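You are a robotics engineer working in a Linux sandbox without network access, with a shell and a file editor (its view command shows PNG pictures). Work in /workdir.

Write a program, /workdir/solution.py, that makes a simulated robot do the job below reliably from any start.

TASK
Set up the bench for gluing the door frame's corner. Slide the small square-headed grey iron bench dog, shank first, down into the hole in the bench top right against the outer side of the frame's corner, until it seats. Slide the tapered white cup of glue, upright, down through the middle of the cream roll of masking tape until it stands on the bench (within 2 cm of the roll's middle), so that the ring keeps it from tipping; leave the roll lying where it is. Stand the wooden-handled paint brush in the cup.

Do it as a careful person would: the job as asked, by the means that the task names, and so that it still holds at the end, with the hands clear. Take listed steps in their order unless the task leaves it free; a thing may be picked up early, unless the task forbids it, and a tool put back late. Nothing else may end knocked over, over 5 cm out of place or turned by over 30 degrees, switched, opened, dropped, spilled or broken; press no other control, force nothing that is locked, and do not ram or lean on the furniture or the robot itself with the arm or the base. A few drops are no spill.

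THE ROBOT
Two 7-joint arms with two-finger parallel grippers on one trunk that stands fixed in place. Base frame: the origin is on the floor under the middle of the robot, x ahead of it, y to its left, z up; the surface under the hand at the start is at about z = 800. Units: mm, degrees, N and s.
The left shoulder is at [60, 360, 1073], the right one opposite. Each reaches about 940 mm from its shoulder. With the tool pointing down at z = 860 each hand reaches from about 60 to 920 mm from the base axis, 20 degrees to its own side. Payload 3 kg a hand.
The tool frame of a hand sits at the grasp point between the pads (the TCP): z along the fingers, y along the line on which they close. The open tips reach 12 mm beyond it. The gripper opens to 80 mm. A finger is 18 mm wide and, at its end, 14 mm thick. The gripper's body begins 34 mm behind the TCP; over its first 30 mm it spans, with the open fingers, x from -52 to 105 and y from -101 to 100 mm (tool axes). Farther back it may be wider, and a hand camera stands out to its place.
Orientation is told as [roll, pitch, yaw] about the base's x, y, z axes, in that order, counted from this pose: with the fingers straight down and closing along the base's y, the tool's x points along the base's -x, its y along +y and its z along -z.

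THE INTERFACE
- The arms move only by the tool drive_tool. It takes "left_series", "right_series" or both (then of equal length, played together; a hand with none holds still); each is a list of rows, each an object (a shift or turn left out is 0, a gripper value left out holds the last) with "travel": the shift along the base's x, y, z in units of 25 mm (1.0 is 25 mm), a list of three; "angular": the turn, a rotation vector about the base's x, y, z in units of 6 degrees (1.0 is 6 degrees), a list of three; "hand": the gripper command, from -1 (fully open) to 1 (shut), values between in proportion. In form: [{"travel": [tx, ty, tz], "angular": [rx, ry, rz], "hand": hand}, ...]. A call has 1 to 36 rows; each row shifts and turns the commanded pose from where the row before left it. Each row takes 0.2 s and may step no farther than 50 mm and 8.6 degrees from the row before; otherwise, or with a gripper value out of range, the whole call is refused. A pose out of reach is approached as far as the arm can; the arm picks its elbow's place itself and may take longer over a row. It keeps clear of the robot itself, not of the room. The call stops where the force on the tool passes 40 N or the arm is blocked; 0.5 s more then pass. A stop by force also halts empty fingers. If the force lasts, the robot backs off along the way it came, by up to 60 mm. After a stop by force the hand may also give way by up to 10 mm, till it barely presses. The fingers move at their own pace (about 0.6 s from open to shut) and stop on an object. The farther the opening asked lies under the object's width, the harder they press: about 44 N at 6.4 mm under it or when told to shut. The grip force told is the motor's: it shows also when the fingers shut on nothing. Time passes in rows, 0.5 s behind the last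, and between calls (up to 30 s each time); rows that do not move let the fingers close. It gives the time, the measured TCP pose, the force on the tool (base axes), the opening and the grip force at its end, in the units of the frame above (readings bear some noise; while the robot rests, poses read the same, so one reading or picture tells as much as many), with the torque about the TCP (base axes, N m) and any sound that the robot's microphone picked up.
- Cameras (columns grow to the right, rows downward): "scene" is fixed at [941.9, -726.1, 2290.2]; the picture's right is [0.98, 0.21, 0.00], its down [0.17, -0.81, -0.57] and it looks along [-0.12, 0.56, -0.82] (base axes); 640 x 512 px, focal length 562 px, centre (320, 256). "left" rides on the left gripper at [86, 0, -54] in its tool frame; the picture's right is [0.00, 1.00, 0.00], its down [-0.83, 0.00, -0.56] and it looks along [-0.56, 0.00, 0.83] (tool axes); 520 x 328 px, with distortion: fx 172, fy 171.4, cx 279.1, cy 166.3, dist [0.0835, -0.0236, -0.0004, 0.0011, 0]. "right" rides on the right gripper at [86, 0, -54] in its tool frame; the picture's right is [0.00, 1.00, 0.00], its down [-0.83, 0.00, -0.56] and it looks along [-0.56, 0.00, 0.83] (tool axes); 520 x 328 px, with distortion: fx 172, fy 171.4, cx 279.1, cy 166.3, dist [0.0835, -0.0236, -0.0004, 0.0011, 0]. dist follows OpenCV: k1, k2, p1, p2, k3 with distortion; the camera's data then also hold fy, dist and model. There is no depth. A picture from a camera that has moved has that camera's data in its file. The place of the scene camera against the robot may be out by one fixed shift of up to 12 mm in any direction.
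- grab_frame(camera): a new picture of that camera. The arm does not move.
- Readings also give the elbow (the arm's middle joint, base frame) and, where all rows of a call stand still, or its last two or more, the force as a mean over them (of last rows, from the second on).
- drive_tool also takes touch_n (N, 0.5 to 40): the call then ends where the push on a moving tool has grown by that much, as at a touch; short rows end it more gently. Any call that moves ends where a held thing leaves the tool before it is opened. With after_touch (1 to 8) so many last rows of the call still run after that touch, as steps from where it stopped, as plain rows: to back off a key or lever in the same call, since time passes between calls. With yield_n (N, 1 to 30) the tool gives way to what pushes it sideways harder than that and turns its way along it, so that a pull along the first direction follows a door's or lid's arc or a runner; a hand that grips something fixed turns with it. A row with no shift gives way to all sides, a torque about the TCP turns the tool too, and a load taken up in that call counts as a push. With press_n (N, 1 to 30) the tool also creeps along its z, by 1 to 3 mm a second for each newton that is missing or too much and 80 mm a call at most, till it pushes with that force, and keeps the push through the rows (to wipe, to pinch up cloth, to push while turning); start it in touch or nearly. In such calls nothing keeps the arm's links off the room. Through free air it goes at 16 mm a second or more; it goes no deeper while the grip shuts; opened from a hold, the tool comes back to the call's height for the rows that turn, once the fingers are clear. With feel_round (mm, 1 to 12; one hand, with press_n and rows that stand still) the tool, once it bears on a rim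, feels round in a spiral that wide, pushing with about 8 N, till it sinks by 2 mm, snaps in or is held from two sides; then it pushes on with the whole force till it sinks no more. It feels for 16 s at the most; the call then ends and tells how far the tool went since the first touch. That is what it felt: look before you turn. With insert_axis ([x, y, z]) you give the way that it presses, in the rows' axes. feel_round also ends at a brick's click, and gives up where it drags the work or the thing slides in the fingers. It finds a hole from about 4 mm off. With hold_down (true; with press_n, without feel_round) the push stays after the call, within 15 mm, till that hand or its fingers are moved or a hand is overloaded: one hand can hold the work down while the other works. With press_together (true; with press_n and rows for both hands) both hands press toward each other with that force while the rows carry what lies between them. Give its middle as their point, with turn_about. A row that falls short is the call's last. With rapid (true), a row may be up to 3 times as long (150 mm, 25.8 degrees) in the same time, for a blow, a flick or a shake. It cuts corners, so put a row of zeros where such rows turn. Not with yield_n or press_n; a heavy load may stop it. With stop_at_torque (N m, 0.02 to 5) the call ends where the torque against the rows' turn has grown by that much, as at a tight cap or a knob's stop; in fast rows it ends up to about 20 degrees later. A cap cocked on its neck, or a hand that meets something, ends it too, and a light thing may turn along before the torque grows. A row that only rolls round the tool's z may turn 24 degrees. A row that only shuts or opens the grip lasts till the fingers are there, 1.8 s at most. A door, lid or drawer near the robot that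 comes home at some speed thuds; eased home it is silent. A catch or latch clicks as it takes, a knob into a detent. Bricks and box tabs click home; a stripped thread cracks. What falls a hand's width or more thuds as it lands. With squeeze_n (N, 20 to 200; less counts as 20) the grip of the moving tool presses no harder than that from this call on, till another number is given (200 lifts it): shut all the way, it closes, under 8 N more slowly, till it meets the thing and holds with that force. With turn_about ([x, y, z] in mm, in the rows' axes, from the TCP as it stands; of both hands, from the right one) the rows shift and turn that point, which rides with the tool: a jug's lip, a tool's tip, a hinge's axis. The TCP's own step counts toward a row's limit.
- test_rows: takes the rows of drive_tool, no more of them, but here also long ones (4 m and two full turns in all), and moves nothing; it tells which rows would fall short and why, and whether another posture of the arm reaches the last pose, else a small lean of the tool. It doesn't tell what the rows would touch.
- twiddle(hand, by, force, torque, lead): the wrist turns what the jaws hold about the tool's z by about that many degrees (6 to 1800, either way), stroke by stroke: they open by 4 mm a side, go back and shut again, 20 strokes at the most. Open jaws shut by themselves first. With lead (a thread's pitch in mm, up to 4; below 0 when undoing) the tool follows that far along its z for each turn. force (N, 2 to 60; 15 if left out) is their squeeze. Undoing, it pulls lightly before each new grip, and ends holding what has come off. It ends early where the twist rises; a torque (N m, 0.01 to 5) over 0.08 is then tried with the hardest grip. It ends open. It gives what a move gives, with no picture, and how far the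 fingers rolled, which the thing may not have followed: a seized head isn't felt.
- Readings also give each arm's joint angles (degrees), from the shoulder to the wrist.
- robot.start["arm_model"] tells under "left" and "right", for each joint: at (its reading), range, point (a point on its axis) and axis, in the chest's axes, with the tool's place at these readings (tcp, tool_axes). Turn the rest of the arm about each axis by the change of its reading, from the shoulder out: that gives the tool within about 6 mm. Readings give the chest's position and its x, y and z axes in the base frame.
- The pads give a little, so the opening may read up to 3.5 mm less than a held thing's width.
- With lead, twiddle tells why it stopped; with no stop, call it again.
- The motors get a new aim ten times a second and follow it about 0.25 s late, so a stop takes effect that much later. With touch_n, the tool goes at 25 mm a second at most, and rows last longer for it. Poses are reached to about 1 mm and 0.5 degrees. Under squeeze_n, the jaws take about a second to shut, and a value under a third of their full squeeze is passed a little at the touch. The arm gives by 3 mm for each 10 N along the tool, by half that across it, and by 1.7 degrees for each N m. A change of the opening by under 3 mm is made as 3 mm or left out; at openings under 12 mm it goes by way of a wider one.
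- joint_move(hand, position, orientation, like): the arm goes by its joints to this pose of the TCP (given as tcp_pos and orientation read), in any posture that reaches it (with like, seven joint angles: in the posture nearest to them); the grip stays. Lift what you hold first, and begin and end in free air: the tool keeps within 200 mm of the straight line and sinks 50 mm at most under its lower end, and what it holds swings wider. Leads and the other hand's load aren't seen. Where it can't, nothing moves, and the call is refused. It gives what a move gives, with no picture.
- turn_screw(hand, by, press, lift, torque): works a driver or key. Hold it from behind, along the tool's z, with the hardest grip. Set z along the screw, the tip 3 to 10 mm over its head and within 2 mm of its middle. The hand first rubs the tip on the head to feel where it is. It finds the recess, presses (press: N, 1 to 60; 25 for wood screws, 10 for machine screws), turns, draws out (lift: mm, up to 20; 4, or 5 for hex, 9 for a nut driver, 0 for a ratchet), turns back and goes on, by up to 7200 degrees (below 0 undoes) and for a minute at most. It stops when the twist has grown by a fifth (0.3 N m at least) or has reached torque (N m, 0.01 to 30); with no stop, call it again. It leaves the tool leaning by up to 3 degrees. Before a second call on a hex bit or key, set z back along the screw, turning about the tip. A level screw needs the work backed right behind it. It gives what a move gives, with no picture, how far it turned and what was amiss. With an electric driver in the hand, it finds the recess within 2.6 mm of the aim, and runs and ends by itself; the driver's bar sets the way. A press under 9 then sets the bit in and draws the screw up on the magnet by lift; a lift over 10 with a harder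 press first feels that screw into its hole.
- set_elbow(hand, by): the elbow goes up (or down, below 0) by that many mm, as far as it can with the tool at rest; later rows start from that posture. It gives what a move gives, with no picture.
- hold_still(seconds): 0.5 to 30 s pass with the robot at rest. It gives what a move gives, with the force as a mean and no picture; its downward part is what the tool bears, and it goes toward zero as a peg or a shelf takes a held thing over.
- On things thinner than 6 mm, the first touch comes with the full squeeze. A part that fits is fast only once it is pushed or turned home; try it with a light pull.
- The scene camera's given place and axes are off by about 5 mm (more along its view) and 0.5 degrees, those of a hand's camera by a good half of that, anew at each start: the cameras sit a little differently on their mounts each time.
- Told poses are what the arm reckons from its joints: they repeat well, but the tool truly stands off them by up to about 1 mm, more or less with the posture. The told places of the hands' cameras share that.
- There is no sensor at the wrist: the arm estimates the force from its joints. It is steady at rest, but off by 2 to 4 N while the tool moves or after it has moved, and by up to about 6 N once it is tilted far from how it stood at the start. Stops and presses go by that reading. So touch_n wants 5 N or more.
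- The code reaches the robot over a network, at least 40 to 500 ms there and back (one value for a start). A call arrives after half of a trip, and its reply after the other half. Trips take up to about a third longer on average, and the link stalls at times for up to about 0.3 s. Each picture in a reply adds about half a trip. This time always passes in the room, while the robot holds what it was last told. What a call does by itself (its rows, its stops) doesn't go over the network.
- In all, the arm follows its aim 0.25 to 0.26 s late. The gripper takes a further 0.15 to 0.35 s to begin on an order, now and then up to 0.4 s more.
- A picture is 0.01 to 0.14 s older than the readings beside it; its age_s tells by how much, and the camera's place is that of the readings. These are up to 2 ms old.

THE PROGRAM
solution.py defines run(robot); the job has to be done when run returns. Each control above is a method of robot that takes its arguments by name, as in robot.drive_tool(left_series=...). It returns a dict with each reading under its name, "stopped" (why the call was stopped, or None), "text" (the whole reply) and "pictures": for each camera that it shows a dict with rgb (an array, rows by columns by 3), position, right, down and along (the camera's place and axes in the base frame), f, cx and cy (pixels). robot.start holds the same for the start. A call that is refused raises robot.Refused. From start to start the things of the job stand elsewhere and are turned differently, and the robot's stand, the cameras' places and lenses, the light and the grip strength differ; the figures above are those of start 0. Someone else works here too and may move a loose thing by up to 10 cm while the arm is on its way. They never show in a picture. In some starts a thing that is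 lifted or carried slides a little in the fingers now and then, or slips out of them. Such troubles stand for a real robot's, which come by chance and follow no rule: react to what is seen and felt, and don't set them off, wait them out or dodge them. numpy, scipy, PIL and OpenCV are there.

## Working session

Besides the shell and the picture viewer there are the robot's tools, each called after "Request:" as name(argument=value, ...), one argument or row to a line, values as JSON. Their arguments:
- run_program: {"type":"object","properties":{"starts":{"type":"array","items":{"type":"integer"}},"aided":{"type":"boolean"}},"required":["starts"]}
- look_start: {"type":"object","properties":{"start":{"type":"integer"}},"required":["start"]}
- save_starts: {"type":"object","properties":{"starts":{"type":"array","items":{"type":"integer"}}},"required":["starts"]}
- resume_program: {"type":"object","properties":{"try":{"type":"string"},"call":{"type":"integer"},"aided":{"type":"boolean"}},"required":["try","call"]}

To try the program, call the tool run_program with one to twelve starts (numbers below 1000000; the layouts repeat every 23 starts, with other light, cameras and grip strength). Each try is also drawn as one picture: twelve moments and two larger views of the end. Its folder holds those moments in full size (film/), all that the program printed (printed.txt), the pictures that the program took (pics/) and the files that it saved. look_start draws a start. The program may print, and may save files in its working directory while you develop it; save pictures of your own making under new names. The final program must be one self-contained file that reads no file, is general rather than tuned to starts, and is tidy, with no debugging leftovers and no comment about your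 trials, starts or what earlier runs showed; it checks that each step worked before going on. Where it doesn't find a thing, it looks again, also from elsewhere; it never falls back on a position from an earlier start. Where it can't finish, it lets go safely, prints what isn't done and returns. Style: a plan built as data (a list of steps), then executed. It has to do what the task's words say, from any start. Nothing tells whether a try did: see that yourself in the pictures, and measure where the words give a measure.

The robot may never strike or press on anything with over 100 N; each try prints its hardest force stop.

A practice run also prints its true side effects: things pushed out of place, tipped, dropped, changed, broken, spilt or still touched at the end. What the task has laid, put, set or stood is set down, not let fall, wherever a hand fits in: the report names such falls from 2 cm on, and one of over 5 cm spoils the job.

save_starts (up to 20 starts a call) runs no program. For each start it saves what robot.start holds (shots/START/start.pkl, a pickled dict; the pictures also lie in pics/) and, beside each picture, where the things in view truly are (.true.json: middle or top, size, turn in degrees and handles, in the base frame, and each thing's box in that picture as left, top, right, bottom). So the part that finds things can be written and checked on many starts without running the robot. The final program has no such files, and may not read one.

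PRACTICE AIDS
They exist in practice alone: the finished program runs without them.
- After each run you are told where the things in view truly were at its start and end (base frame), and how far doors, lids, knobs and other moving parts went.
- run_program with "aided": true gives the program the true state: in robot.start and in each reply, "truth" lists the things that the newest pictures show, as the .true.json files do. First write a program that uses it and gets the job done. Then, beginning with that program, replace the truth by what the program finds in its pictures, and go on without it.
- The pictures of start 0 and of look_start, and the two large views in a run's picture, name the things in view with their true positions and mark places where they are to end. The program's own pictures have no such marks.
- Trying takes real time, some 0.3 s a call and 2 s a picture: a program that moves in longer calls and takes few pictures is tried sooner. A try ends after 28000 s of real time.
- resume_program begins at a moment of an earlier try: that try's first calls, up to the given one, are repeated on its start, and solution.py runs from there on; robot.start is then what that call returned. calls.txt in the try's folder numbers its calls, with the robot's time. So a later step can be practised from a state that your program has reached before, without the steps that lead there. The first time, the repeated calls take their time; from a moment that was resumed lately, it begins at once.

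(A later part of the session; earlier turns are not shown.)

```bash
cd /workdir; cat dev/parts/30_task.py | sed -n 1,420p
```

```text
# ---------------------------------------------------------------- the job

PARKED = {"left": Pose(np.array([380.0, 680.0, 1150.0]), pointing(45)),
          "right": Pose(np.array([380.0, -600.0, 1150.0]), pointing(-40))}
# Where to look over the bench from: the arm, the tool's x and y, and its lean. The first five make up the survey.
LOOKOUTS = [("left", 720, 330, 0), ("left", 500, 420, 15), ("left", 500, 100, 15), ("right", 520, -60, 15),
            ("right", 520, -330, 15), ("right", 400, -150, 25), ("right", 400, -450, 25), ("left", 400, 250, 25),
            ("left", 420, 540, 25), ("left", 740, 100, 0), ("left", 700, 540, 0)]


def best_attested(found):
    """The sightings, those first that are well supported and borne out by others."""
    def evidence(one):
        return sum(other.support ** 3 for other in found if other.shape is one.shape and other.apart(one) < 15)
    return sorted(found, key=lambda one: (-evidence(one), -one.support))


class Job:
    def __init__(self, robot):
        readings = dict(robot.start)
        self.left, self.right = (Arm(robot, side, readings) for side in ("left", "right"))
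        self.bench = Bench()
        self.holding = None

    # ------------------------------------------------------------ looking

    def go(self, arm, poses):
        """Take the empty hand to the first of the poses that it reaches with ease; the other one makes room."""
        options = []
        for pose in poses:
            angles = arm.joints.posture(pose)
            options.append((arm.joints.strain(angles), pose, angles))
            if options[-1][0] < 0.2:
                break
        _, pose, angles = min(options, key=lambda option: option[0])
        if angles is None:
            raise OutOfReach(f"the {arm.side} hand cannot reach there")
        self.park(self.left if arm is self.right else self.right)
        arm.travel(pose, angles, self.bench.safe_level())

    def park(self, arm):
        if not self.is_parked(arm):
            arm.travel(PARKED[arm.side], arm.joints.posture(PARKED[arm.side]), self.bench.safe_level())

    def is_parked(self, arm):
        return norm(arm.pose.p - PARKED[arm.side].p) < 10

    def look_at(self, arm, point, distance, yaw=0, leans=(0, 15, 30, -15, 45, -30, -45)):
        poses = (arm.viewpoint(point, yaw + extra, lean, distance) for extra in (0, -15, 15) for lean in leans)
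        self.go(arm, (raised(pose, self.bench.safe_level()) for pose in poses))
        return arm.look()

    def look_out(self, side, x, y, lean):
        arm = getattr(self, side)
        self.go(arm, [raised(Pose(np.array([x, y, BENCH + 280]), pointing(0, lean)), self.bench.safe_level())])
        return arm.look()

    def plausible(self, view, name):
        """What may be the named thing in the view: not what would stand where another thing does."""
        return [one for one in sightings(view, SHAPES[name]) if self.bench.gap(one.middle[None] * (1, 1, 0), name) > 5]

    def keep_track(self, view, but):
        """Follow the other things that the view shows have been moved; tell whether there are any."""
        moved = False
        for name in ("cup", "tape roll"):
            known = self.bench.things.get(name)
            if known and name != but and refine([view], known.shape, known.pose).support < 0.35:
                for one in self.plausible(view, name)[:1]:
                    if one.support > 0.75 and 15 < one.apart(known) < 130:
                        moved = self.bench.note(one)
        return bool(moved)

    def arms_for(self, thing):
        """Both arms, the one better placed for the thing first."""
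        if thing.middle[1] < (250 if thing.shape.name == "bench dog" else -250):
            return self.right, self.left
        return self.left, self.right

    def confirm(self, guess):
        """Look closely from one side and the other until two pictures agree on the thing, or give None."""
        name, earlier = guess.shape.name, []
        for shift in (-55, 55, -80, 80):
            try:
                view = self.look_at(self.arms_for(guess)[0], guess.middle + shift * Y, 260 if name == "brush" else 210)
            except OutOfReach:
                continue
            found = [one for one in sightings(view, SHAPES[name]) if one.apart(guess) < 220]
            agreed = [refine([view, other_view], one.shape, one.pose)
                      for one in found for other_view, other in earlier
                      if other.shape is one.shape and one.apart(other) < 5
                      and norm(view.camera.p - other_view.camera.p) > 70]
            best = max(agreed, key=lambda one: one.support, default=None)
            if best and best.support > 0.6:
                self.bench.note(best)
                self.keep_track(view, name)
                return best
            earlier += [(view, one) for one in found]
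            promising = max((one for _, one in earlier), key=lambda one: one.support, default=None)
            if promising and promising.support > 0.72:
                guess = promising
            elif shift > 0:
                break
        return None

    def find(self, name):
        """Find a thing where it was last seen, else anywhere on the bench."""
        last = self.bench.things.get(name)
        if last and (found := self.confirm(last)):
            return found
        near = last.middle[:2] if last else np.array([600, 0])
        lookouts = sorted(LOOKOUTS, key=lambda lookout: norm(near - lookout[1:3]))
        guesses, tried = [], []
        for lookout in lookouts:
            guesses += self.plausible(self.look_out(*lookout), name)
            for guess in best_attested(guesses):
                worth_it = guess.support > 0.8 or (lookout is lookouts[-1] and len(tried) < 5)
                if worth_it and all(guess.apart(other) > 40 for other in tried):
                    tried.append(guess)
                    if found := self.confirm(guess):
                        return found
        raise DeadEnd(f"the {name} is nowhere to be seen")

    def find_dog(self):
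        """Find the dog. If it is not where it was, or seems to overhang the frame, it may be leaning."""
        corner, last = self.bench.things["frame"].pose, self.bench.things.get("bench dog")
        if last:
            dog = self.confirm(last)
            if dog and CORNER.block.sideways((corner.inverse() @ dog.pose)(dog.shape.block.points())).min() > -3:
                return dog
            y = min(corner.inverse()((dog or last).middle)[1], FRAME_END)
            views = [self.look_at(self.right, corner([0, y + shift, 35]), 210) for shift in (-55, 55)]
            rests = [rest.shifted(along * Y) for rest in AGAINST_FRAME for along in np.arange(y - 100, y + 100, 4)]
            leaning = best_tilted(views, LEANING_DOG, [corner @ rest for rest in rests + COCKED])
            if leaning.support > 0.45:
                return self.bench.note(leaning)
        return self.find("bench dog")

    def find_brush(self):
        """Find the brush. If it does not lie flat where it was, one of its ends may have come to rest on something."""
        last = self.bench.things["brush"]
        flat = self.confirm(last)
        if flat and flat.support > 0.8:
            return flat
        middle = (flat or last).middle
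        with suppress(OutOfReach):
            views = [self.look_at(self.arms_for(last)[0], middle + shift * Y, 280) for shift in (-55, 55)]
            poses = [pose @ propped_up(tilt).shifted((along, across, 0)) for view in views
                     for pose in candidates(view, BRUSH, 2) for tilt in range(-24, 25, 6)
                     for along in range(-16, 17, 4) for across in range(-12, 13, 4)]
            brush = best_tilted(views, BRUSH, poses) if poses else None
            if brush and brush.support > 0.6 and (not flat or brush.tilt > 3):
                return self.bench.note(brush)
        return flat or self.find("brush")

    def calibrate(self, arm, corner, views):
        """Measure the frame's corner and how the arm's camera sits on its mount, from several sides at once."""
        def place(values):
            for view in views:
                view.mount_error = values[3:]
            return slid(corner.pose, values)

        views = views + [self.look_at(arm, corner.pose.p + 20 * Y, 210, yaw, (-10, 0, -25)) for yaw in (-45, 0, 45)]
        values, support = fit(views, CORNER, place, np.array([10, 10, 1, 3, 3, 4, 0.3, 0.3, 0.3]), (10, 6, 3, 2))
        if support < 0.6:
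            raise Setback(f"the {arm.side} camera's pictures of the frame's corner do not agree")
        arm.mount_error = values[3:]
        return Sighting(CORNER, place(values), support)

    # ------------------------------------------------------------ handling

    def pick_up(self, transfer):
        """Grip the thing after a look from just above it; if it could be caught at a wrong place, after another."""
        arm, grip, shape = transfer.arm, transfer.grip, transfer.thing.shape
        self.bench.misses[grip] += 1
        self.park(self.left if arm is self.right else self.right)
        hover = transfer.pick.at_height(max(transfer.pick.p[2], BENCH + shape.block.top, BENCH + 45) + 40)
        arm.travel(hover, transfer.angles, self.bench.safe_level())
        arm.grip(grip.opening)
        view = arm.look()
        seen = refine([view], shape, transfer.thing.pose, (8, 5, 3))
        if seen.support < 0.4 or seen.apart(transfer.thing) > 6:
            raise Setback(f"the {shape.name} has moved")
        if self.keep_track(view, shape.name):
            raise Setback(f"something near the {shape.name} has moved")
        transfer.thing = seen
        arm.move(transfer.pick.at_height(hover.p[2]))
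        arm.feel(transfer.pick, speed=25)
        if arm.pose.p[2] > transfer.pick.p[2] + 4:
            raise Setback(f"the hand met something on its way down to the {shape.name}")
        if shape in (CUP, BRUSH):
            seen = refine([arm.look()], shape, transfer.thing.pose, (12, 8, 5, 3))
            if seen.support < 0.25 or seen.apart(transfer.thing) > 6:
                raise Setback(f"the {shape.name} is not between the fingers")
        transfer.grip = replace(grip, tool=transfer.thing.pose.inverse() @ arm.pose)
        arm.grip(0)
        self.holding = Holding(transfer, [])
        self.check_hold()
        self.bench.misses.clear()

    def has_hold(self):
        transfer = self.holding.transfer
        return abs(transfer.arm.opening - transfer.grip.width) < min(4, 0.6 * transfer.grip.width)

    def check_hold(self):
        if not self.has_hold():
            raise Setback(f"the {self.holding.transfer.thing.shape.name} is not in the fingers")

    def carry(self, transfer):
        self.holding.trail = self.bench.route(transfer)
        transfer.arm.move(*self.holding.trail, speed=110, spin=35)
        self.check_hold()

    def regard_load(self, transfer, view):
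        """Allow for how the thing has slid and swivelled in the fingers."""
        def place(values):
            return view.tool @ Pose(values[:3], turn(swivel * Y + values[3:])) @ transfer.grip.tool.inverse()

        fits = []
        for swivel in (0, -4, 4, -8, 8, -13, 13):
            values, support = fit([view], transfer.thing.shape, place, np.array([3, 1, 2, 1, 3, 1]), (12, 6, 3))
            fits.append((support - abs(swivel + values[4]) / 200, place(values)))
        support, pose = max(fits, key=lambda one: one[0])
        if support > 0.4:
            transfer.grip = replace(transfer.grip, tool=pose.inverse() @ view.tool)

    def lower(self, transfer, below, above):
        """Take the held thing straight down until it rests, at most so far below or above its target's height.

        The force reading drifts while the arm moves, so an early touch counts only if it is felt again.
        """
        arm, place = transfer.arm, transfer.place
        arm.move(place.at_height(arm.pose.p[2]), speed=60)
        if not (arm.feel(place.shifted(7 * Z)) and arm.feel(place.shifted(7 * Z), speed=12)):
            arm.feel(place.shifted(-below * Z), speed=6)
        self.check_hold()
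        if arm.pose.p[2] > place.p[2] + above:
            raise Setback(f"the {transfer.thing.shape.name} met something on its way down")

    def let_go(self, opening, rests_as):
        """Open the fingers, and note where the thing now rests."""
        self.holding.transfer.arm.grip(opening)
        self.holding = None
        self.bench.note(rests_as)

    def shift(self, transfer, shape):
        """Put a thing down on a free spot. It will rest in the shape given, unless it swivels as it is tipped."""
        self.pick_up(transfer)
        self.carry(transfer)
        self.lower(transfer, 8, 55 if transfer.target.tip else 8)
        rest = on_bench(*transfer.target.point[:2], transfer.thing.yaw + transfer.swing)
        self.let_go(transfer.grip.opening, Sighting(shape, rest))
        transfer.arm.rise(self.bench.safe_level())

    def shift_aside(self, thing):
        """Shift a thing to a freer spot; tell whether a hand could get at it."""
        grips = GRIPS[thing.shape] + SHIFTING_GRIPS.get(thing.shape, [])
        spots = self.bench.free_spots(thing, least=50)
        transfer = self.bench.best_transfer(thing, grips, spots, self.arms_for(thing), 5.0)
        if transfer:
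            self.shift(transfer, thing.shape)
        return transfer is not None

    def make_way(self, thing, targets):
        """A transfer of the thing to one of the targets; failing one, make room for it and give None."""
        transfer = self.bench.best_transfer(thing, GRIPS[thing.shape], targets, self.arms_for(thing), 2.0)
        if transfer or self.shift_aside(thing):
            return transfer
        hemmed_in = thing.shape.name == "bench dog" and thing.apart(self.bench.things["cup"]) < 180
        if not (hemmed_in and self.shift_aside(self.find("cup"))):
            raise DeadEnd(f"no hand can get at the {thing.shape.name}")
        return None

    def recover(self):
        """After a setback: put back what is still held, and take the hands up."""
        if self.holding:
            transfer, trail = self.holding.transfer, self.holding.trail
            arm, thing = transfer.arm, transfer.thing
            arm.drive([{}] * 4)
            if self.has_hold() and trail:
                reached = int(np.argmin([norm((pose.p - arm.pose.p)[:2]) for pose in trail]))
                arm.drive(arm.rows([arm.pose.at_height(trail[reached].p[2])] + trail[reached::-1], 110, 35))
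                if self.has_hold():
                    arm.feel(transfer.pick.shifted(-5 * Z), speed=12)
            below = thing.pose.shifted((arm.pose.p - transfer.pick.p) * (1, 1, 0))
            self.let_go(transfer.grip.opening, replace(thing, pose=below))
        for arm in (self.left, self.right):
            arm.rise(self.bench.safe_level())

    # ------------------------------------------------------------ the steps and their checks

    def measure_corner(self):
        for lookout in LOOKOUTS[3:7]:
            view = self.look_out(*lookout)
            for corner in sightings(view, [CORNER], 0.65)[:1]:
                corner = self.calibrate(self.right, corner, [view])
                self.calibrate(self.left, corner, [])
                self.bench.note(corner)
                return

    def corner_is_known(self):
        return "frame" in self.bench.things

    def survey(self):
        views = [self.look_out(*lookout) for lookout in LOOKOUTS[:5]]
        if blue := blue_thing(views[-1]):
            self.bench.note(blue)
        for name in SHAPES:
            for one in best_attested([one for view in views for one in self.plausible(view, name)])[:1]:
                self.bench.note(one)
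        for name in ("tape roll", "cup", "brush"):
            if name not in self.bench.things:
                self.find(name)

    def things_are_known(self):
        return {"tape roll", "cup", "brush"} <= set(self.bench.things)

    def seat_dog(self):
        dog = self.find_dog()
        if dog.shape is not DOG:
            self.right_dog(dog)
            return
        corner = self.bench.things["frame"]
        hole = Target(corner.pose.p - SHANK * Z, square_with=corner.yaw, approach=corner.pose.R @ (-18 * X))
        transfer = self.make_way(dog, [hole])
        if transfer is None:
            return
        self.pick_up(transfer)
        self.carry(transfer)
        arm, seat = transfer.arm, transfer.place
        over_hole = seat.shifted((SHANK + 7) * Z)
        arm.move(over_hole.shifted(hole.approach), over_hole, speed=50)
        arm.move(over_hole)
        if not arm.feel(seat.shifted((SHANK - 6) * Z), speed=8):
            arm.feel(seat.shifted(2 * Z))
        if arm.pose.p[2] > seat.p[2] + 6:
            arm.drive([{}] * 5, press_n=10, feel_round=6, insert_axis=[0, 0, -1])
        if arm.pose.p[2] < seat.p[2] + SHANK - 8:
            arm.feel(arm.pose.at_height(seat.p[2] - 6), speed=8, force=10)
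        self.check_hold()
        if arm.pose.p[2] > seat.p[2] + 6:
            raise Setback("the bench dog did not go down into the hole")
        self.let_go(transfer.grip.opening, Sighting(SEATED_DOG, corner.pose))
        arm.rise(self.bench.safe_level())

    def right_dog(self, dog):
        """Tip a fallen dog onto its foot on a free spot; from standing on its head, onto its side first."""
        foot, tip, rests_as = {LEANING_DOG: ((0, 0, 0), 0, DOG), LYING_DOG: ((57.5, 0, 14), 90, DOG),
                               UPTURNED_DOG: ((14, 0, 17.5), 90, LYING_DOG)}[dog.shape]
        if transfer := self.make_way(dog, self.bench.free_spots(dog, foot, tip)):
            self.shift(transfer, rests_as)

    def dog_is_seated(self):
        if not self.bench.is_near("bench dog", "frame"):
            return False
        corner = self.bench.things["frame"]
        views = [self.look_at(self.right, corner.pose.p + 35 * Z, 170, yaw, (0, -15)) for yaw in (-30, 30)]
        dog = refine(views, SEATED_DOG, corner.pose)
        if dog.support < 0.6 or norm(dog.pose.p - corner.pose.p) > 3:
            return False
        self.bench.note(dog)
        return True

    def stand_cup(self):
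        roll, cup = self.find("tape roll"), self.find("cup")
        if cup.apart(roll) < 12:
            return
        transfer = self.make_way(cup, [Target(roll.pose.p)])
        if transfer is None:
            return
        self.pick_up(transfer)
        self.carry(transfer)
        arm = transfer.arm
        for _ in range(5):
            view = arm.look()
            found = [refine([view], ROLL, roll.pose)]
            if found[0].support < 0.4:
                found = [one for one in sightings(view, [ROLL], 0.4) if one.apart(roll) < 140]
            if not found:
                raise Setback("the tape roll is no longer below the cup")
            moved, roll = found[0].apart(roll), self.bench.note(found[0])
            transfer.target = Target(roll.pose.p)
            if moved < 4:
                break
            arm.move(transfer.place.at_height(arm.pose.p[2]), speed=80)
        self.regard_load(transfer, view)
        self.lower(transfer, 8, 8)
        self.let_go(24, Sighting(CUP, roll.pose))
        arm.rise(self.bench.safe_level())

    def cup_stands(self):
        """Whether the cup stands on the bench in the middle of the roll."""
        if not self.bench.is_near("cup", "tape roll"):
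            return False
        last = self.bench.things["tape roll"]
        views = [self.look_at(self.left, last.middle + shift * Y, 240) for shift in (-55, 55)]
        cup = refine(views, CUP_IN_ROLL, last.pose, (12, 8, 5, 3))
        roll = refine(views, ROLL_ROUND_CUP, cup.pose, (8, 5, 3))
        if cup.support < 0.55 or roll.support < 0.35 or cup.apart(roll) > 12:
            return False
        self.bench.note(cup)
        self.bench.note(roll)
        return True

    def stand_brush(self):
        brush = self.find_brush()
        cup = self.bench.things["cup"]
        floor = Target(cup.pose.p + CUP_FLOOR * Z, BRUSH_TIP, tip=90, withdrawal=100)
        transfer = self.make_way(brush, [floor])
        if transfer is None:
            return
        self.pick_up(transfer)
        self.carry(transfer)
        arm = transfer.arm
        self.regard_load(transfer, arm.look())
        back = -heading(bearing(arm.pose.R @ Z))
        transfer.target = replace(floor, point=floor.point - 5 * back)
        self.lower(transfer, 14, 14)
        if arm.pose.p[2] < transfer.place.p[2] - CUP_FLOOR + 2:
```

```bash
cd /workdir; sed -n 420,523p dev/parts/30_task.py; cat dev/parts/25_plan.py
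```

```text
        if arm.pose.p[2] < transfer.place.p[2] - CUP_FLOOR + 2:
            raise Setback("the brush went down beside the cup")
        tip = (arm.pose @ transfer.grip.tool.inverse())(BRUSH_TIP)
        arm.move(Pose(tip + 1.5 * Z, turn(8 * np.cross(Z, back))) @ arm.pose.shifted(-tip), speed=30, spin=12)
        self.let_go(52, Sighting(STANDING_BRUSH, cup.pose))
        self.lay_against_rim(arm, back)

    def lay_against_rim(self, arm, back):
        """The brush's handle leans on the open hand. Back off slowly, anew as long as that leaves it rocking."""
        start = arm.pose
        arm.move(start.shifted(30 * back), speed=10)
        for _ in range(4):
            if arm.sees_all_at_rest():
                break
            arm.move(start.shifted(-8 * back), speed=25)
            arm.move(start.shifted(30 * back), speed=10)
        arm.move(start.shifted(55 * back + 15 * Z), start.shifted(85 * back + 60 * Z), speed=80, slack=25)
        arm.rise(self.bench.safe_level())

    def brush_stands(self):
        """Whether two views show the brush in the cup, at rest. Until it is seen lying, the hands keep above it."""
        if not self.bench.is_near("brush", "cup"):
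            return False
        cup = self.bench.things["cup"].pose
        self.bench.note(Sighting(STANDING_BRUSH, cup))
        witnesses = 0
        for shift, distance in ((-90, 300), (90, 300), (-150, 330), (150, 330), (-40, 300), (40, 300)):
            witnesses += shows_brush_in(self.look_at(self.left, cup.p + 90 * Z + shift * Y, distance), cup)
            if witnesses == 2:
                return self.left.sees_all_at_rest()
        return False

    def clear_hands(self):
        for arm in (self.left, self.right):
            self.park(arm)

    def hands_are_clear(self):
        return self.is_parked(self.left) and self.is_parked(self.right)


@dataclass
class Step:
    """A part of the job: how to have a go at it, how to see that it is done, and how often to try.

    rests_on is an earlier step that a failed try may have undone.
    """
    text: str
    act: Callable
    is_done: Callable
    tries: int = 3
    rests_on: "Step" = None


PLAN = [
    Step("find the dog hole at the frame's corner", Job.measure_corner, Job.corner_is_known),
    Step("look over the bench", Job.survey, Job.things_are_known),
    Step("seat the bench dog in the hole", Job.seat_dog, Job.dog_is_seated, tries=30),
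    CUP_STEP := Step("stand the cup in the tape roll", Job.stand_cup, Job.cup_stands, tries=8),
    Step("stand the brush in the cup", Job.stand_brush, Job.brush_stands, tries=25, rests_on=CUP_STEP),
    Step("take the hands clear", Job.clear_hands, Job.hands_are_clear),
]


def checks_out(job, step, troubles):
    """Whether a step is seen to be done. A look that could not be had is tried again."""
    for _ in range(3):
        try:
            return step.is_done(job)
        except troubles as trouble:
            print(f"{step.text}, checking: {trouble}")
    return False


def carry_out(job, step, troubles):
    """Try a step until it is seen to be done. Gives None then, else the first step that is left undone."""
    for _ in range(step.tries):
        dead_end = False
        try:
            step.act(job)
        except troubles as trouble:
            print(f"{step.text}: {trouble}")
            dead_end = isinstance(trouble, DeadEnd)
            with suppress(*troubles):
                job.recover()
        if checks_out(job, step, troubles):
            return None
        if step.rests_on and not checks_out(job, step.rests_on, troubles):
            if undone := carry_out(job, step.rests_on, troubles):
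                return undone
        if dead_end:
            break
    return step


def run(robot):
    job, troubles = Job(robot), (Setback, robot.Refused)
    for step in PLAN:
        if undone := carry_out(job, step, troubles):
            with suppress(*troubles):
                job.clear_hands()
            left_over = PLAN[PLAN.index(undone):-1] or [undone]
            print("Not done: " + "; ".join(step.text for step in left_over) + ".")
            return
    print("Done: the dog is seated, the cup stands in the roll and the brush in the cup.")


# ---------------------------------------------------------------- room on the bench, and ways across it

@dataclass(eq=False)
class Target:
    """Where a thing is to go: its foot (in its own frame) onto a point, tipped from level about its y axis.

    The hand comes in from the side by approach, and needs the reach to draw back along its fingers by withdrawal.
    """
    point: np.ndarray
    foot: np.ndarray = (0, 0, 0)
    tip: float = 0.0
    square_with: float = None
    approach: np.ndarray = (0, 0, 0)
    withdrawal: float = 0.0
    cost: float = 0.0

    def swings(self, yaw):
        """The turns about the vertical that may be made on the way."""
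        if self.square_with is None:
            return range(-240, 241, 30) if self.tip else range(-120, 121, 30)
        return wrap(4 * (self.square_with - yaw)) / 4 + np.arange(-180, 181, 90)


@dataclass(eq=False)
class Transfer:
    """One way to take a thing from where it is to a target."""
    thing: Sighting
    grip: Grip
    target: Target
    swing: float
    arm: Arm = None
    angles: np.ndarray = None

    @property
    def pick(self):
        return self.thing.pose @ self.grip.tool

    def turned(self, share):
        """The thing's orientation after a share of the way."""
        levelled = self.thing.pose.toward(on_bench(0, 0, self.thing.yaw), share)
        return turn(share * self.swing * Z) @ levelled.R @ turn(share * self.target.tip * Y)

    @property
    def goal(self):
        return Pose(self.target.point - self.turned(1) @ self.target.foot, self.turned(1))

    @property
    def place(self):
        return self.goal @ self.grip.tool

    @property
    def leave(self):
        return self.place.shifted(-self.target.withdrawal * self.place.R @ Z)


@dataclass
class Holding:
    """The transfer under way, and the route by which the thing was carried."""
    transfer: Transfer
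    trail: list


class Bench:
    """What has been seen on the bench, by name, and how often each grip has missed since the last one held."""

    CLEARANCE = 28.0

    def __init__(self):
        self.things = {}
        self.misses = Counter()

    def note(self, sighting):
        self.things[sighting.shape.name] = sighting
        return sighting

    def around(self, points, but=None):
        """For each thing: how far the points are from it sideways, and the height of its top."""
        return [(thing.shape.block.sideways(thing.pose.inverse()(points)), BENCH + thing.shape.block.top)
                for name, thing in self.things.items() if name != but]

    def gap(self, points, but=None):
        return min((np.maximum(side, points[..., 2] - top).min() for side, top in self.around(points, but)),
                   default=np.inf)

    def crowding(self, points, but):
        """The cost of having these points so near other things."""
        gap = self.gap(points, but)
        if gap < -3 or points[:, 2].min() < BENCH - 1:
            return np.inf
        return max(1 - gap / 25, 0) ** 2 + max(1 - gap / 4, 0)

    def is_near(self, name, other):
        return {name, other} <= set(self.things) and norm((self.things[name].pose.p - self.things[other].pose.p)) < 70

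    def safe_level(self):
        """A height that is well above everything."""
        return BENCH + 25 + max([POT.block.top] + [thing.shape.block.top for thing in self.things.values()])

    def route(self, transfer):
        """The tool's poses from over the pick to over the place: round other things, else over them.

        A thing that is tipped on the way may swivel in the fingers and hang down, so its route does not sink.
        """
        grip, name = transfer.grip, transfer.thing.shape.name
        load = grip.tool.inverse()(transfer.thing.shape.block.points())
        points = np.r_[load, hand_points(grip.width)]
        start, end = transfer.pick.p * (1, 1, 0), (transfer.place.p + transfer.target.approach) * (1, 1, 0)
        shares = np.linspace(0, 1, 15)
        orientations = np.array([transfer.turned(min(share / 0.72, 1)) @ grip.tool.R for share in shares])
        aside = heading(bearing(end - start) + 90) * np.sin(np.pi * shares)[:, None]
        routes = []
        for bow in (0, 40, -40, 80, -80, 140, -140):
            track = start + shares[:, None] * (end - start) + bow * aside
            cloud = track[:, None] + points @ orientations.transpose(0, 2, 1)
            floor, nearness = np.full(cloud.shape[:2], BENCH), 0
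            for side, top in self.around(cloud, name):
                floor = np.maximum(floor, top * (side < min(12, side[0, :len(load)].min() - 2)))
                nearness += np.maximum(60 - side[:, :len(load)].min(1), 0).mean()
            heights = (floor - cloud[..., 2]).max(1) + self.CLEARANCE
            heights = np.maximum(heights, np.r_[heights[1:], 0])
            rising, sinking = np.maximum.accumulate(heights), np.maximum.accumulate(heights[::-1])[::-1]
            heights = rising if transfer.target.tip else np.minimum(rising, sinking)
            cost = norm(np.diff(track, axis=0)).sum() + 4 * heights.mean() + 3 * nearness
            routes.append((cost, [Pose(p + z * Z, R) for p, z, R in zip(track, heights, orientations)]))
        return min(routes, key=lambda route: route[0])[1]

    def transfers(self, thing, grips, targets):
        """The transfers for which the hand has room at both ends, with their costs, the cheapest first."""
        options = []
        for yaw in range(0, 360, SYMMETRY.get(thing.shape, 360)):
            alike = replace(thing, pose=thing.pose @ Pose(np.zeros(3), turn(yaw * Z)))
            for grip in grips:
                hand = hand_points(grip.opening)
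                at_pick = (grip.cost + 0.4 * max(self.misses[grip] - 1, 0)
                           + self.crowding((alike.pose @ grip.tool)(hand), thing.shape.name))
                for target in targets if at_pick < np.inf else ():
                    for swing in target.swings(alike.yaw):
                        transfer = Transfer(alike, grip, target, swing)
                        at_place = target.cost + self.crowding(transfer.place(hand), thing.shape.name)
                        options.append((at_pick + at_place + abs(swing) / 500, transfer))
        return sorted((option for option in options if option[0] < np.inf), key=lambda option: option[0])

    def best_transfer(self, thing, grips, targets, arms, limit):
        """The transfer with most room and least strain for one of the arms; None if all cost more than the limit."""
        best, lowest = None, limit
        for cost, transfer in self.transfers(thing, grips, targets):
            for rank, arm in enumerate(arms):
                joints, total = arm.joints, cost + 0.3 * rank
                if total > lowest - 0.1 or total + joints.strain(joints.posture(transfer.place)) > lowest:
                    continue
                angles = joints.posture(transfer.pick)
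                total += joints.strain(angles)
                if total < lowest:
                    total += joints.strain_along(self.route(transfer) + [transfer.place, transfer.leave], angles)
                if total < lowest:
                    best, lowest = replace(transfer, arm=arm, angles=angles), total
        return best

    def free_spots(self, thing, foot=(0, 0, 0), tip=0, least=0):
        """Targets in the open middle of the bench, at least so far from the thing."""
        hole = self.things["frame"].pose.p
        spots = [np.array([x, hole[1] + y, BENCH]) for x in (440, 490) for y in range(-270, 420, 45)]
        targets = [Target(spot, foot, tip, cost=norm(spot - thing.pose.p) / 600
                          + max(1 - self.gap(spot[None], thing.shape.name) / 150, 0) * 3)
                   for spot in spots if norm(spot - thing.pose.p) >= least]
        return sorted(targets, key=lambda target: target.cost)[:4]
```

```bash
cd /workdir; cat dev/parts/00_head.py dev/parts/15_things.py
```

```text
"""Set up the bench for gluing: seat the bench dog, stand the cup in the tape roll, stand the brush in the cup.

Lengths are in mm and angles in degrees, in the robot's base frame unless said otherwise.
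"""
from collections import Counter
from contextlib import suppress
from dataclasses import dataclass, replace
from itertools import product
from typing import Callable

import cv2
import numpy as np
from scipy.optimize import least_squares
from scipy.spatial.transform import Rotation

BENCH = 800.0
WORK_AREA = ((170.0, 1050.0), (-750.0, 750.0))
X, Y, Z = np.eye(3)


class Setback(Exception):
    """A step did not work out; it may be tried afresh."""


class OutOfReach(Setback):
    """No posture of the arm reaches a pose."""


class DeadEnd(Setback):
    """A thing is seen from nowhere or out of both hands' reach, so a further try is of no use."""


# ---------------------------------------------------------------- geometry

def turn(vector):
    """The rotation matrix of a rotation vector."""
    return Rotation.from_rotvec(vector, degrees=True).as_matrix()


def turn_between(first, second):
    """The rotation vector that takes one orientation to another."""
    return Rotation.from_matrix(second @ first.T).as_rotvec(degrees=True)


def norm(vector):
    return np.linalg.norm(vector, axis=-1)


def wrap(angle):
    return (angle + 180) % 360 - 180


def bearing(vector):
    return np.degrees(np.arctan2(vector[1], vector[0]))


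def heading(angle):
    angle = np.radians(angle)
    return np.stack([np.cos(angle), np.sin(angle), 0 * angle], -1)


@dataclass
class Pose:
    p: np.ndarray
    R: np.ndarray

    def __matmul__(self, other):
        return Pose(self.p + self.R @ other.p, self.R @ other.R)

    def __call__(self, points):
        return np.asarray(points, float) @ self.R.T + self.p

    def inverse(self):
        return Pose(-self.R.T @ self.p, self.R.T)

    def shifted(self, by):
        return Pose(self.p + by, self.R)

    def at_height(self, z):
        return self.shifted((z - self.p[2]) * Z)

    def toward(self, other, share):
        return Pose(self.p + share * (other.p - self.p), turn(share * turn_between(self.R, other.R)) @ self.R)


def on_bench(x, y, yaw=0.0):
    return Pose(np.array([x, y, BENCH]), turn(yaw * Z))


TOOL_DOWN = np.diag([-1.0, 1.0, -1.0])


def pointing(yaw, lean=0.0):
    """A tool orientation: fingers down, the camera facing along yaw; a positive lean raises the camera."""
    return turn(yaw * Z) @ turn(lean * Y) @ TOOL_DOWN


# ---------------------------------------------------------------- the things on the bench

def patch(x, y, z, length, width):
    """Some points on a level surface of a thing."""
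    return np.array([(x + a * length / 2, y + b * width / 2, z) for a in (-1, 0, 1) for b in (-1, 0, 1)])


def colour_at(view, points):
    return np.median(view.colours(points), 0)


def lighter(view, points, than):
    return lightness(colour_at(view, points)) - lightness(colour_at(view, than))


def against_bench(view, points):
    """How much lighter the points are than most of the picture."""
    return lightness(colour_at(view, points)) - np.log(np.median(view.colour[:200:4, ::4]) + 5)


def is_frame(view, pose):
    brink, side = (pose(patch(FRAME_NEAR + x, 0, FRAME_TOP, 3, 140)) for x in (7, -6))
    return lighter(view, brink, side) > 0.15 and lighter(view, brink, pose(patch(60, 0, FRAME_TOP, 20, 140))) > -0.2


def is_iron(face, surround):
    def test(view, pose):
        colours = view.colours(pose(face))
        light = lightness(colours)
        return (light.std() < 0.09 and warmth(colours.mean(0)) < 0.42 and 55 < colours.mean() < 200
                and light.mean() > np.percentile(lightness(view.colours(pose(surround.points))), 20) + 0.15)
    return test


def is_white_cup(view, pose):
    """White below the rim, and as white farther down wherever the outer wall hides the glue."""
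    wall, glue, eye = pose(circle(36, 62).points), circle(20, 32).points, pose.inverse()(view.camera.p)
    hidden = glue[norm((glue + (eye - glue) * (75 - 32) / (eye[2] - 32))[:, :2]) > 42]
    return (warmth(colour_at(view, wall)) < 0.36 and against_bench(view, wall) > 0.12
            and (len(hidden) < 12 or lighter(view, pose(hidden), wall) > -0.3))


def is_dark_pot(view, pose):
    return against_bench(view, pose(circle(25, 60).points)) < -0.3


def is_cream_roll(view, pose):
    return lighter(view, pose(circle(49, 25).points), pose(circle(72, 25).points)) > 0.25


def is_wooden_handle(view, pose):
    handle = pose(np.r_[patch(-35, 0, 14, 40, 12), patch(35, 0, 14, 24, 16)])
    return (min(lighter(view, handle, pose(patch(-10, y, 11, 70, 6))) for y in (-27, 27)) > 0.05
            and lighter(view, handle, pose(patch(120, 0, 12, 24, 24))) > 0.4)


def round_block(radius, top):
    return Block((0, 0), (0, 0), radius, top)


# The frame's corner has its origin in the dog hole, with x toward the frame.
FRAME_NEAR, FRAME_FAR, FRAME_END, FRAME_TOP = 16.0, 152.0, 88.0, 44.0
CORNER = Shape("frame", Block((FRAME_NEAR, -900), (700, FRAME_END), 0, FRAME_TOP),
               (polyline([(FRAME_NEAR, -200), (FRAME_NEAR, FRAME_END)], FRAME_TOP, 5),
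                polyline([(FRAME_NEAR, FRAME_END), (FRAME_FAR, FRAME_END)], FRAME_TOP, 5), square(21.5, 0)),
               range(-8, 9, 2), is_frame)

SHANK, DOG_TOP = 40.0, 74.7
DOG_EDGES = box_edges(27.7, SHANK, DOG_TOP) + box_edges(19.2, 0, SHANK)
UPTURNED_TOPS = square(19.2, DOG_TOP), square(27.7, DOG_TOP - SHANK)


def dog_silhouette(eye):
    """Those of the dog's edges that it does not hide itself."""
    sight = eye - DOG_EDGES.points
    rays = DOG_EDGES.points + np.arange(2, 70, 3)[:, None, None] * sight / norm(sight)[:, None]
    half = np.where(rays[..., 2] > SHANK, 13.7, 9.45) * (np.abs(rays[..., 2] - DOG_TOP / 2) < 37.2)
    shown = (np.abs(rays[..., :2]).max(-1) >= half).all(0)
    return Outline(DOG_EDGES.points[shown], DOG_EDGES.along[shown])


def upturned_silhouette(eye):
    """From high up the level edges stand out; from the side it takes all of them."""
    if eye[2] > 170:
        return UPTURNED_TOPS[0] + UPTURNED_TOPS[1]
    upright = dog_silhouette(DOG_TOP * Z - eye)
    return Outline(DOG_TOP * Z - upright.points, upright.along)


def against_frame(yaw, tilt):
    """The dog's pose, in the axes of the frame's corner, when it has toppled against the frame's side."""
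    R = turn(yaw * Z) @ turn(tilt * Y)
    x, _, z = R @ DOG_EDGES.points.T
    return Pose(np.array([FRAME_NEAR - x[z - z.min() < FRAME_TOP + 1].max(), 0, -z.min()]), R)


def cocked(yaw, direction, tilt):
    """The dog's pose, in the same axes, when it has tipped in a direction with an edge of its foot in the hole."""
    return Pose(Z - 7 * heading(direction), turn(tilt * heading(direction + 90)) @ turn(yaw * Z))


AGAINST_FRAME = [against_frame(yaw, tilt) for yaw in range(-36, 37, 12) for tilt in range(15, 70, 6)]
COCKED = [cocked(yaw, direction, tilt).shifted((x, y, 0)) for yaw in range(-36, 37, 18)
          for direction in range(-120, 121, 30) for tilt in range(8, 33, 6) for x, y in product((-2, 2), repeat=2)]

DOG = Shape("bench dog", Block((-14, -14), (14, 14), 0, 75), (square(27.7, DOG_TOP),),
            range(-45, 45, 6), is_iron(patch(0, 0, 75, 16, 16), square(38, 75)), step=1.5)
LYING_DOG = Shape("bench dog", Block((-17.5, -14), (57.5, 14), 0, 28),
                  (rectangle(-17.5, 17.2, 27.7, 27.5), rectangle(17.5, 57.5, 19.2, 23.3)),
                  range(0, 360, 8), is_iron(patch(0, 0, 28, 20, 16), rectangle(-24, 64, 40, 28)))
UPTURNED_DOG = replace(DOG, outlines=UPTURNED_TOPS, silhouette=upturned_silhouette,
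                       has_its_colours=is_iron(patch(0, 0, 75, 10, 10), square(27, 75)))
LEANING_DOG = replace(DOG, silhouette=dog_silhouette)

CUP_FLOOR = 7.0
CUP_BASE, CUP_RIM, CUP_HEIGHT = 30.3, 38.9, 76.2


def cup_silhouette(eye):
    def radius(z):
        return CUP_BASE + (CUP_RIM - CUP_BASE) * z / CUP_HEIGHT

    half = np.degrees(np.arccos(min(radius(eye[2]) / norm(eye[:2]), 1)))
    ends = bearing(eye) - half, bearing(eye) + half
    outline = circle(CUP_RIM, CUP_HEIGHT, *(ends if eye[2] < CUP_HEIGHT else ()))
    if half > 40:
        outline += circle(CUP_BASE, 0, *ends)
        for end in ends:
            outline += polyline([radius(z) * heading(end)[:2] for z in (0, 70)], (0, 70), 6)
    return outline


CUP = Shape("cup", round_block(39, 75), (circle(CUP_RIM, CUP_HEIGHT),), has_its_colours=is_white_cup,
            silhouette=cup_silhouette, tolerance=1.6)
ROLL = Shape("tape roll", round_block(57, 26), (circle(56.7, 26), circle(38.4, 26)), has_its_colours=is_cream_roll,
             tolerance=1.5)
POT = Shape("water pot", round_block(40, 95), (circle(34.5, 95),), has_its_colours=is_dark_pot, tolerance=2.0)

# The brush has its origin under the handle's waist, with x toward the bristles.
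BRUSH_SIDE = np.array([(-76.3, 0), (-72, 9.8), (-65, 13.3), (-58, 14.5), (-48, 15.5), (-39, 15.5), (-28, 14.4),
                       (-13, 12), (-1, 10.4), (8, 10.1), (17, 12.1), (27, 16.9), (39, 21.5), (54, 24.2), (92, 23.7)])
BRUSH_EDGE = np.r_[BRUSH_SIDE[::-1], BRUSH_SIDE[1:] * (1, -1)]
BRUSH_TOP = polyline(BRUSH_EDGE, np.interp(BRUSH_EDGE[:, 0], (39, 54), (9.8, 11.7)), 4)
BRUSH_HANDLE = polyline(BRUSH_EDGE[1:-1], 8.5, 4)
FERRULE_ENDS = polyline([(54, -19), (54, 19)], 17.5, 3) + polyline([(91.3, -19), (91.3, 19)], 17.5, 3)
BRUSH_TIP = np.array([146.0, 0.0, 8.5])
BRUSH_LEAN = 21.0
BRUSH = Shape("brush", Block((-76, -25), (146, 25), 0, 17), (polyline(BRUSH_EDGE, 11, 4),), range(0, 360, 4),
              is_wooden_handle, lambda eye: BRUSH_TOP.rounded(5.5, eye) + FERRULE_ENDS, step=3.0, tolerance=1.7)


def propped_up(tilt):
    """The brush's pose, from lying flat, when one of its ends is raised and the other stays on the bench."""
    low_end = (BRUSH_TIP[0] if tilt > 0 else BRUSH_SIDE[0, 0]) * X
    return Pose(low_end - turn(tilt * Y) @ low_end, turn(tilt * Y))


SEATED_DOG = replace(DOG, block=replace(DOG.block, top=75 - SHANK), outlines=(square(27.7, DOG_TOP - SHANK),))
CUP_IN_ROLL = replace(CUP, silhouette=None)
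ROLL_ROUND_CUP = replace(ROLL, outlines=ROLL.outlines[:1])
STANDING_BRUSH = Shape("brush", round_block(75, 230), silhouette=lambda eye: BRUSH_HANDLE.rounded(7, eye),
                       tolerance=1.5)

SHAPES = {"tape roll": (ROLL,), "cup": (CUP,), "water pot": (POT,), "brush": (BRUSH,),
          "bench dog": (DOG, LYING_DOG, UPTURNED_DOG)}


def shows_brush_in(view, cup):
    """Whether the brush is seen to stand on the cup's floor: leaning on the rim in whichever direction, or upright."""
    def support(lean, yaw):
        def place(values):
            R = turn((yaw + values[0]) * Z) @ turn(values[1] * X + (lean + values[2]) * Y) @ turn(90 * Y)
            return Pose(cup.p + (values[3], values[4], CUP_FLOOR) - R @ BRUSH_TIP, R)

        return fit([view], STANDING_BRUSH, place, np.array([10, 3, 3, 4, 4]), (10, 5, 3, 2))[1]

    return any(support(lean, yaw) > 0.5 for lean, yaw in product((BRUSH_LEAN, 0), range(0, 360, 10)))


@dataclass(eq=False)
class Grip:
    """A way to hold a thing: the tool in the thing's frame, the jaws' opening before they shut and after."""
    tool: Pose
    opening: float
    width: float
    cost: float = 0.0


def grip_from_above(x, z, yaw, lean, width, cost=0.0, play=26):
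    return Grip(Pose(np.array([x, 0.0, z]), pointing(yaw, lean)), min(width + play, 80), width, cost)


def pinch_of_wall(side, lean):
    at = np.array([0, 35.5 * side, 60 + (lean / 20) ** 2])
    return Grip(Pose(at, turn(-8 * side * X) @ pointing(0, lean)), 30, 4, abs(lean) / 60)


# The grips by which a thing can be put where it belongs, or tipped over on the way there.
GRIPS = {
    DOG: [grip_from_above(0, 66, 0, lean, 28) for lean in (5, 0, 12)],
    LYING_DOG: [grip_from_above(0, 17, 180, 45, 28), grip_from_above(0, 17, 0, -15, 28, 0.3)],
    UPTURNED_DOG: [grip_from_above(-3, 52, 0, -45, 19), grip_from_above(-3, 52, 180, 75, 19, 0.3)],
    LEANING_DOG: [grip_from_above(0, z, 0, lean, 28) for z in (60, 67) for lean in (0, -15, -30, -45)],
    CUP: [pinch_of_wall(side, lean) for side in (1, -1) for lean in (0, 20, -20, -35)],
    BRUSH: [grip_from_above(0, 15, 180, 15, 23), grip_from_above(0, 14.5, 180, 5, 23, 0.1),
            grip_from_above(0, 14.5, 0, -10, 23, 0.3)],
}
# Further grips, good only for shifting a thing to a freer spot.
SHIFTING_GRIPS = {
    LYING_DOG: [grip_from_above(x, z, yaw, 0, width, cost + 2 / play, play) for yaw in (0, 180) for play in (26, 10)
                for x, z, width, cost in ((5, 22, 28, 0), (5, 29, 28, 0.6), (32, 19, 19, 0.3))]
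    + [grip_from_above(3, z, yaw, 0, 28, z / 25, 24) for yaw in (25, -25, 155, -155) for z in (22, 29)]
    + [grip_from_above(20, 18, yaw, lean, 75, 0.8) for yaw in (90, -90) for lean in (0, 20)],
    UPTURNED_DOG: [grip_from_above(0, 66, 0, 0, 19)],
    LEANING_DOG: [grip_from_above(0, z, 0, lean, 28, 0.3, 12) for z in (60, 67) for lean in (0, -20, -40, -60)],
    BRUSH: [grip_from_above(x, 14.5, yaw, 0, width, 0.3) for x, width in ((-38, 30), (75, 50)) for yaw in (0, 180)],
}
# The least turn about its own z axis after which a thing looks the same.
SYMMETRY = {DOG: 90, UPTURNED_DOG: 90, LEANING_DOG: 90, CUP: 30}
```

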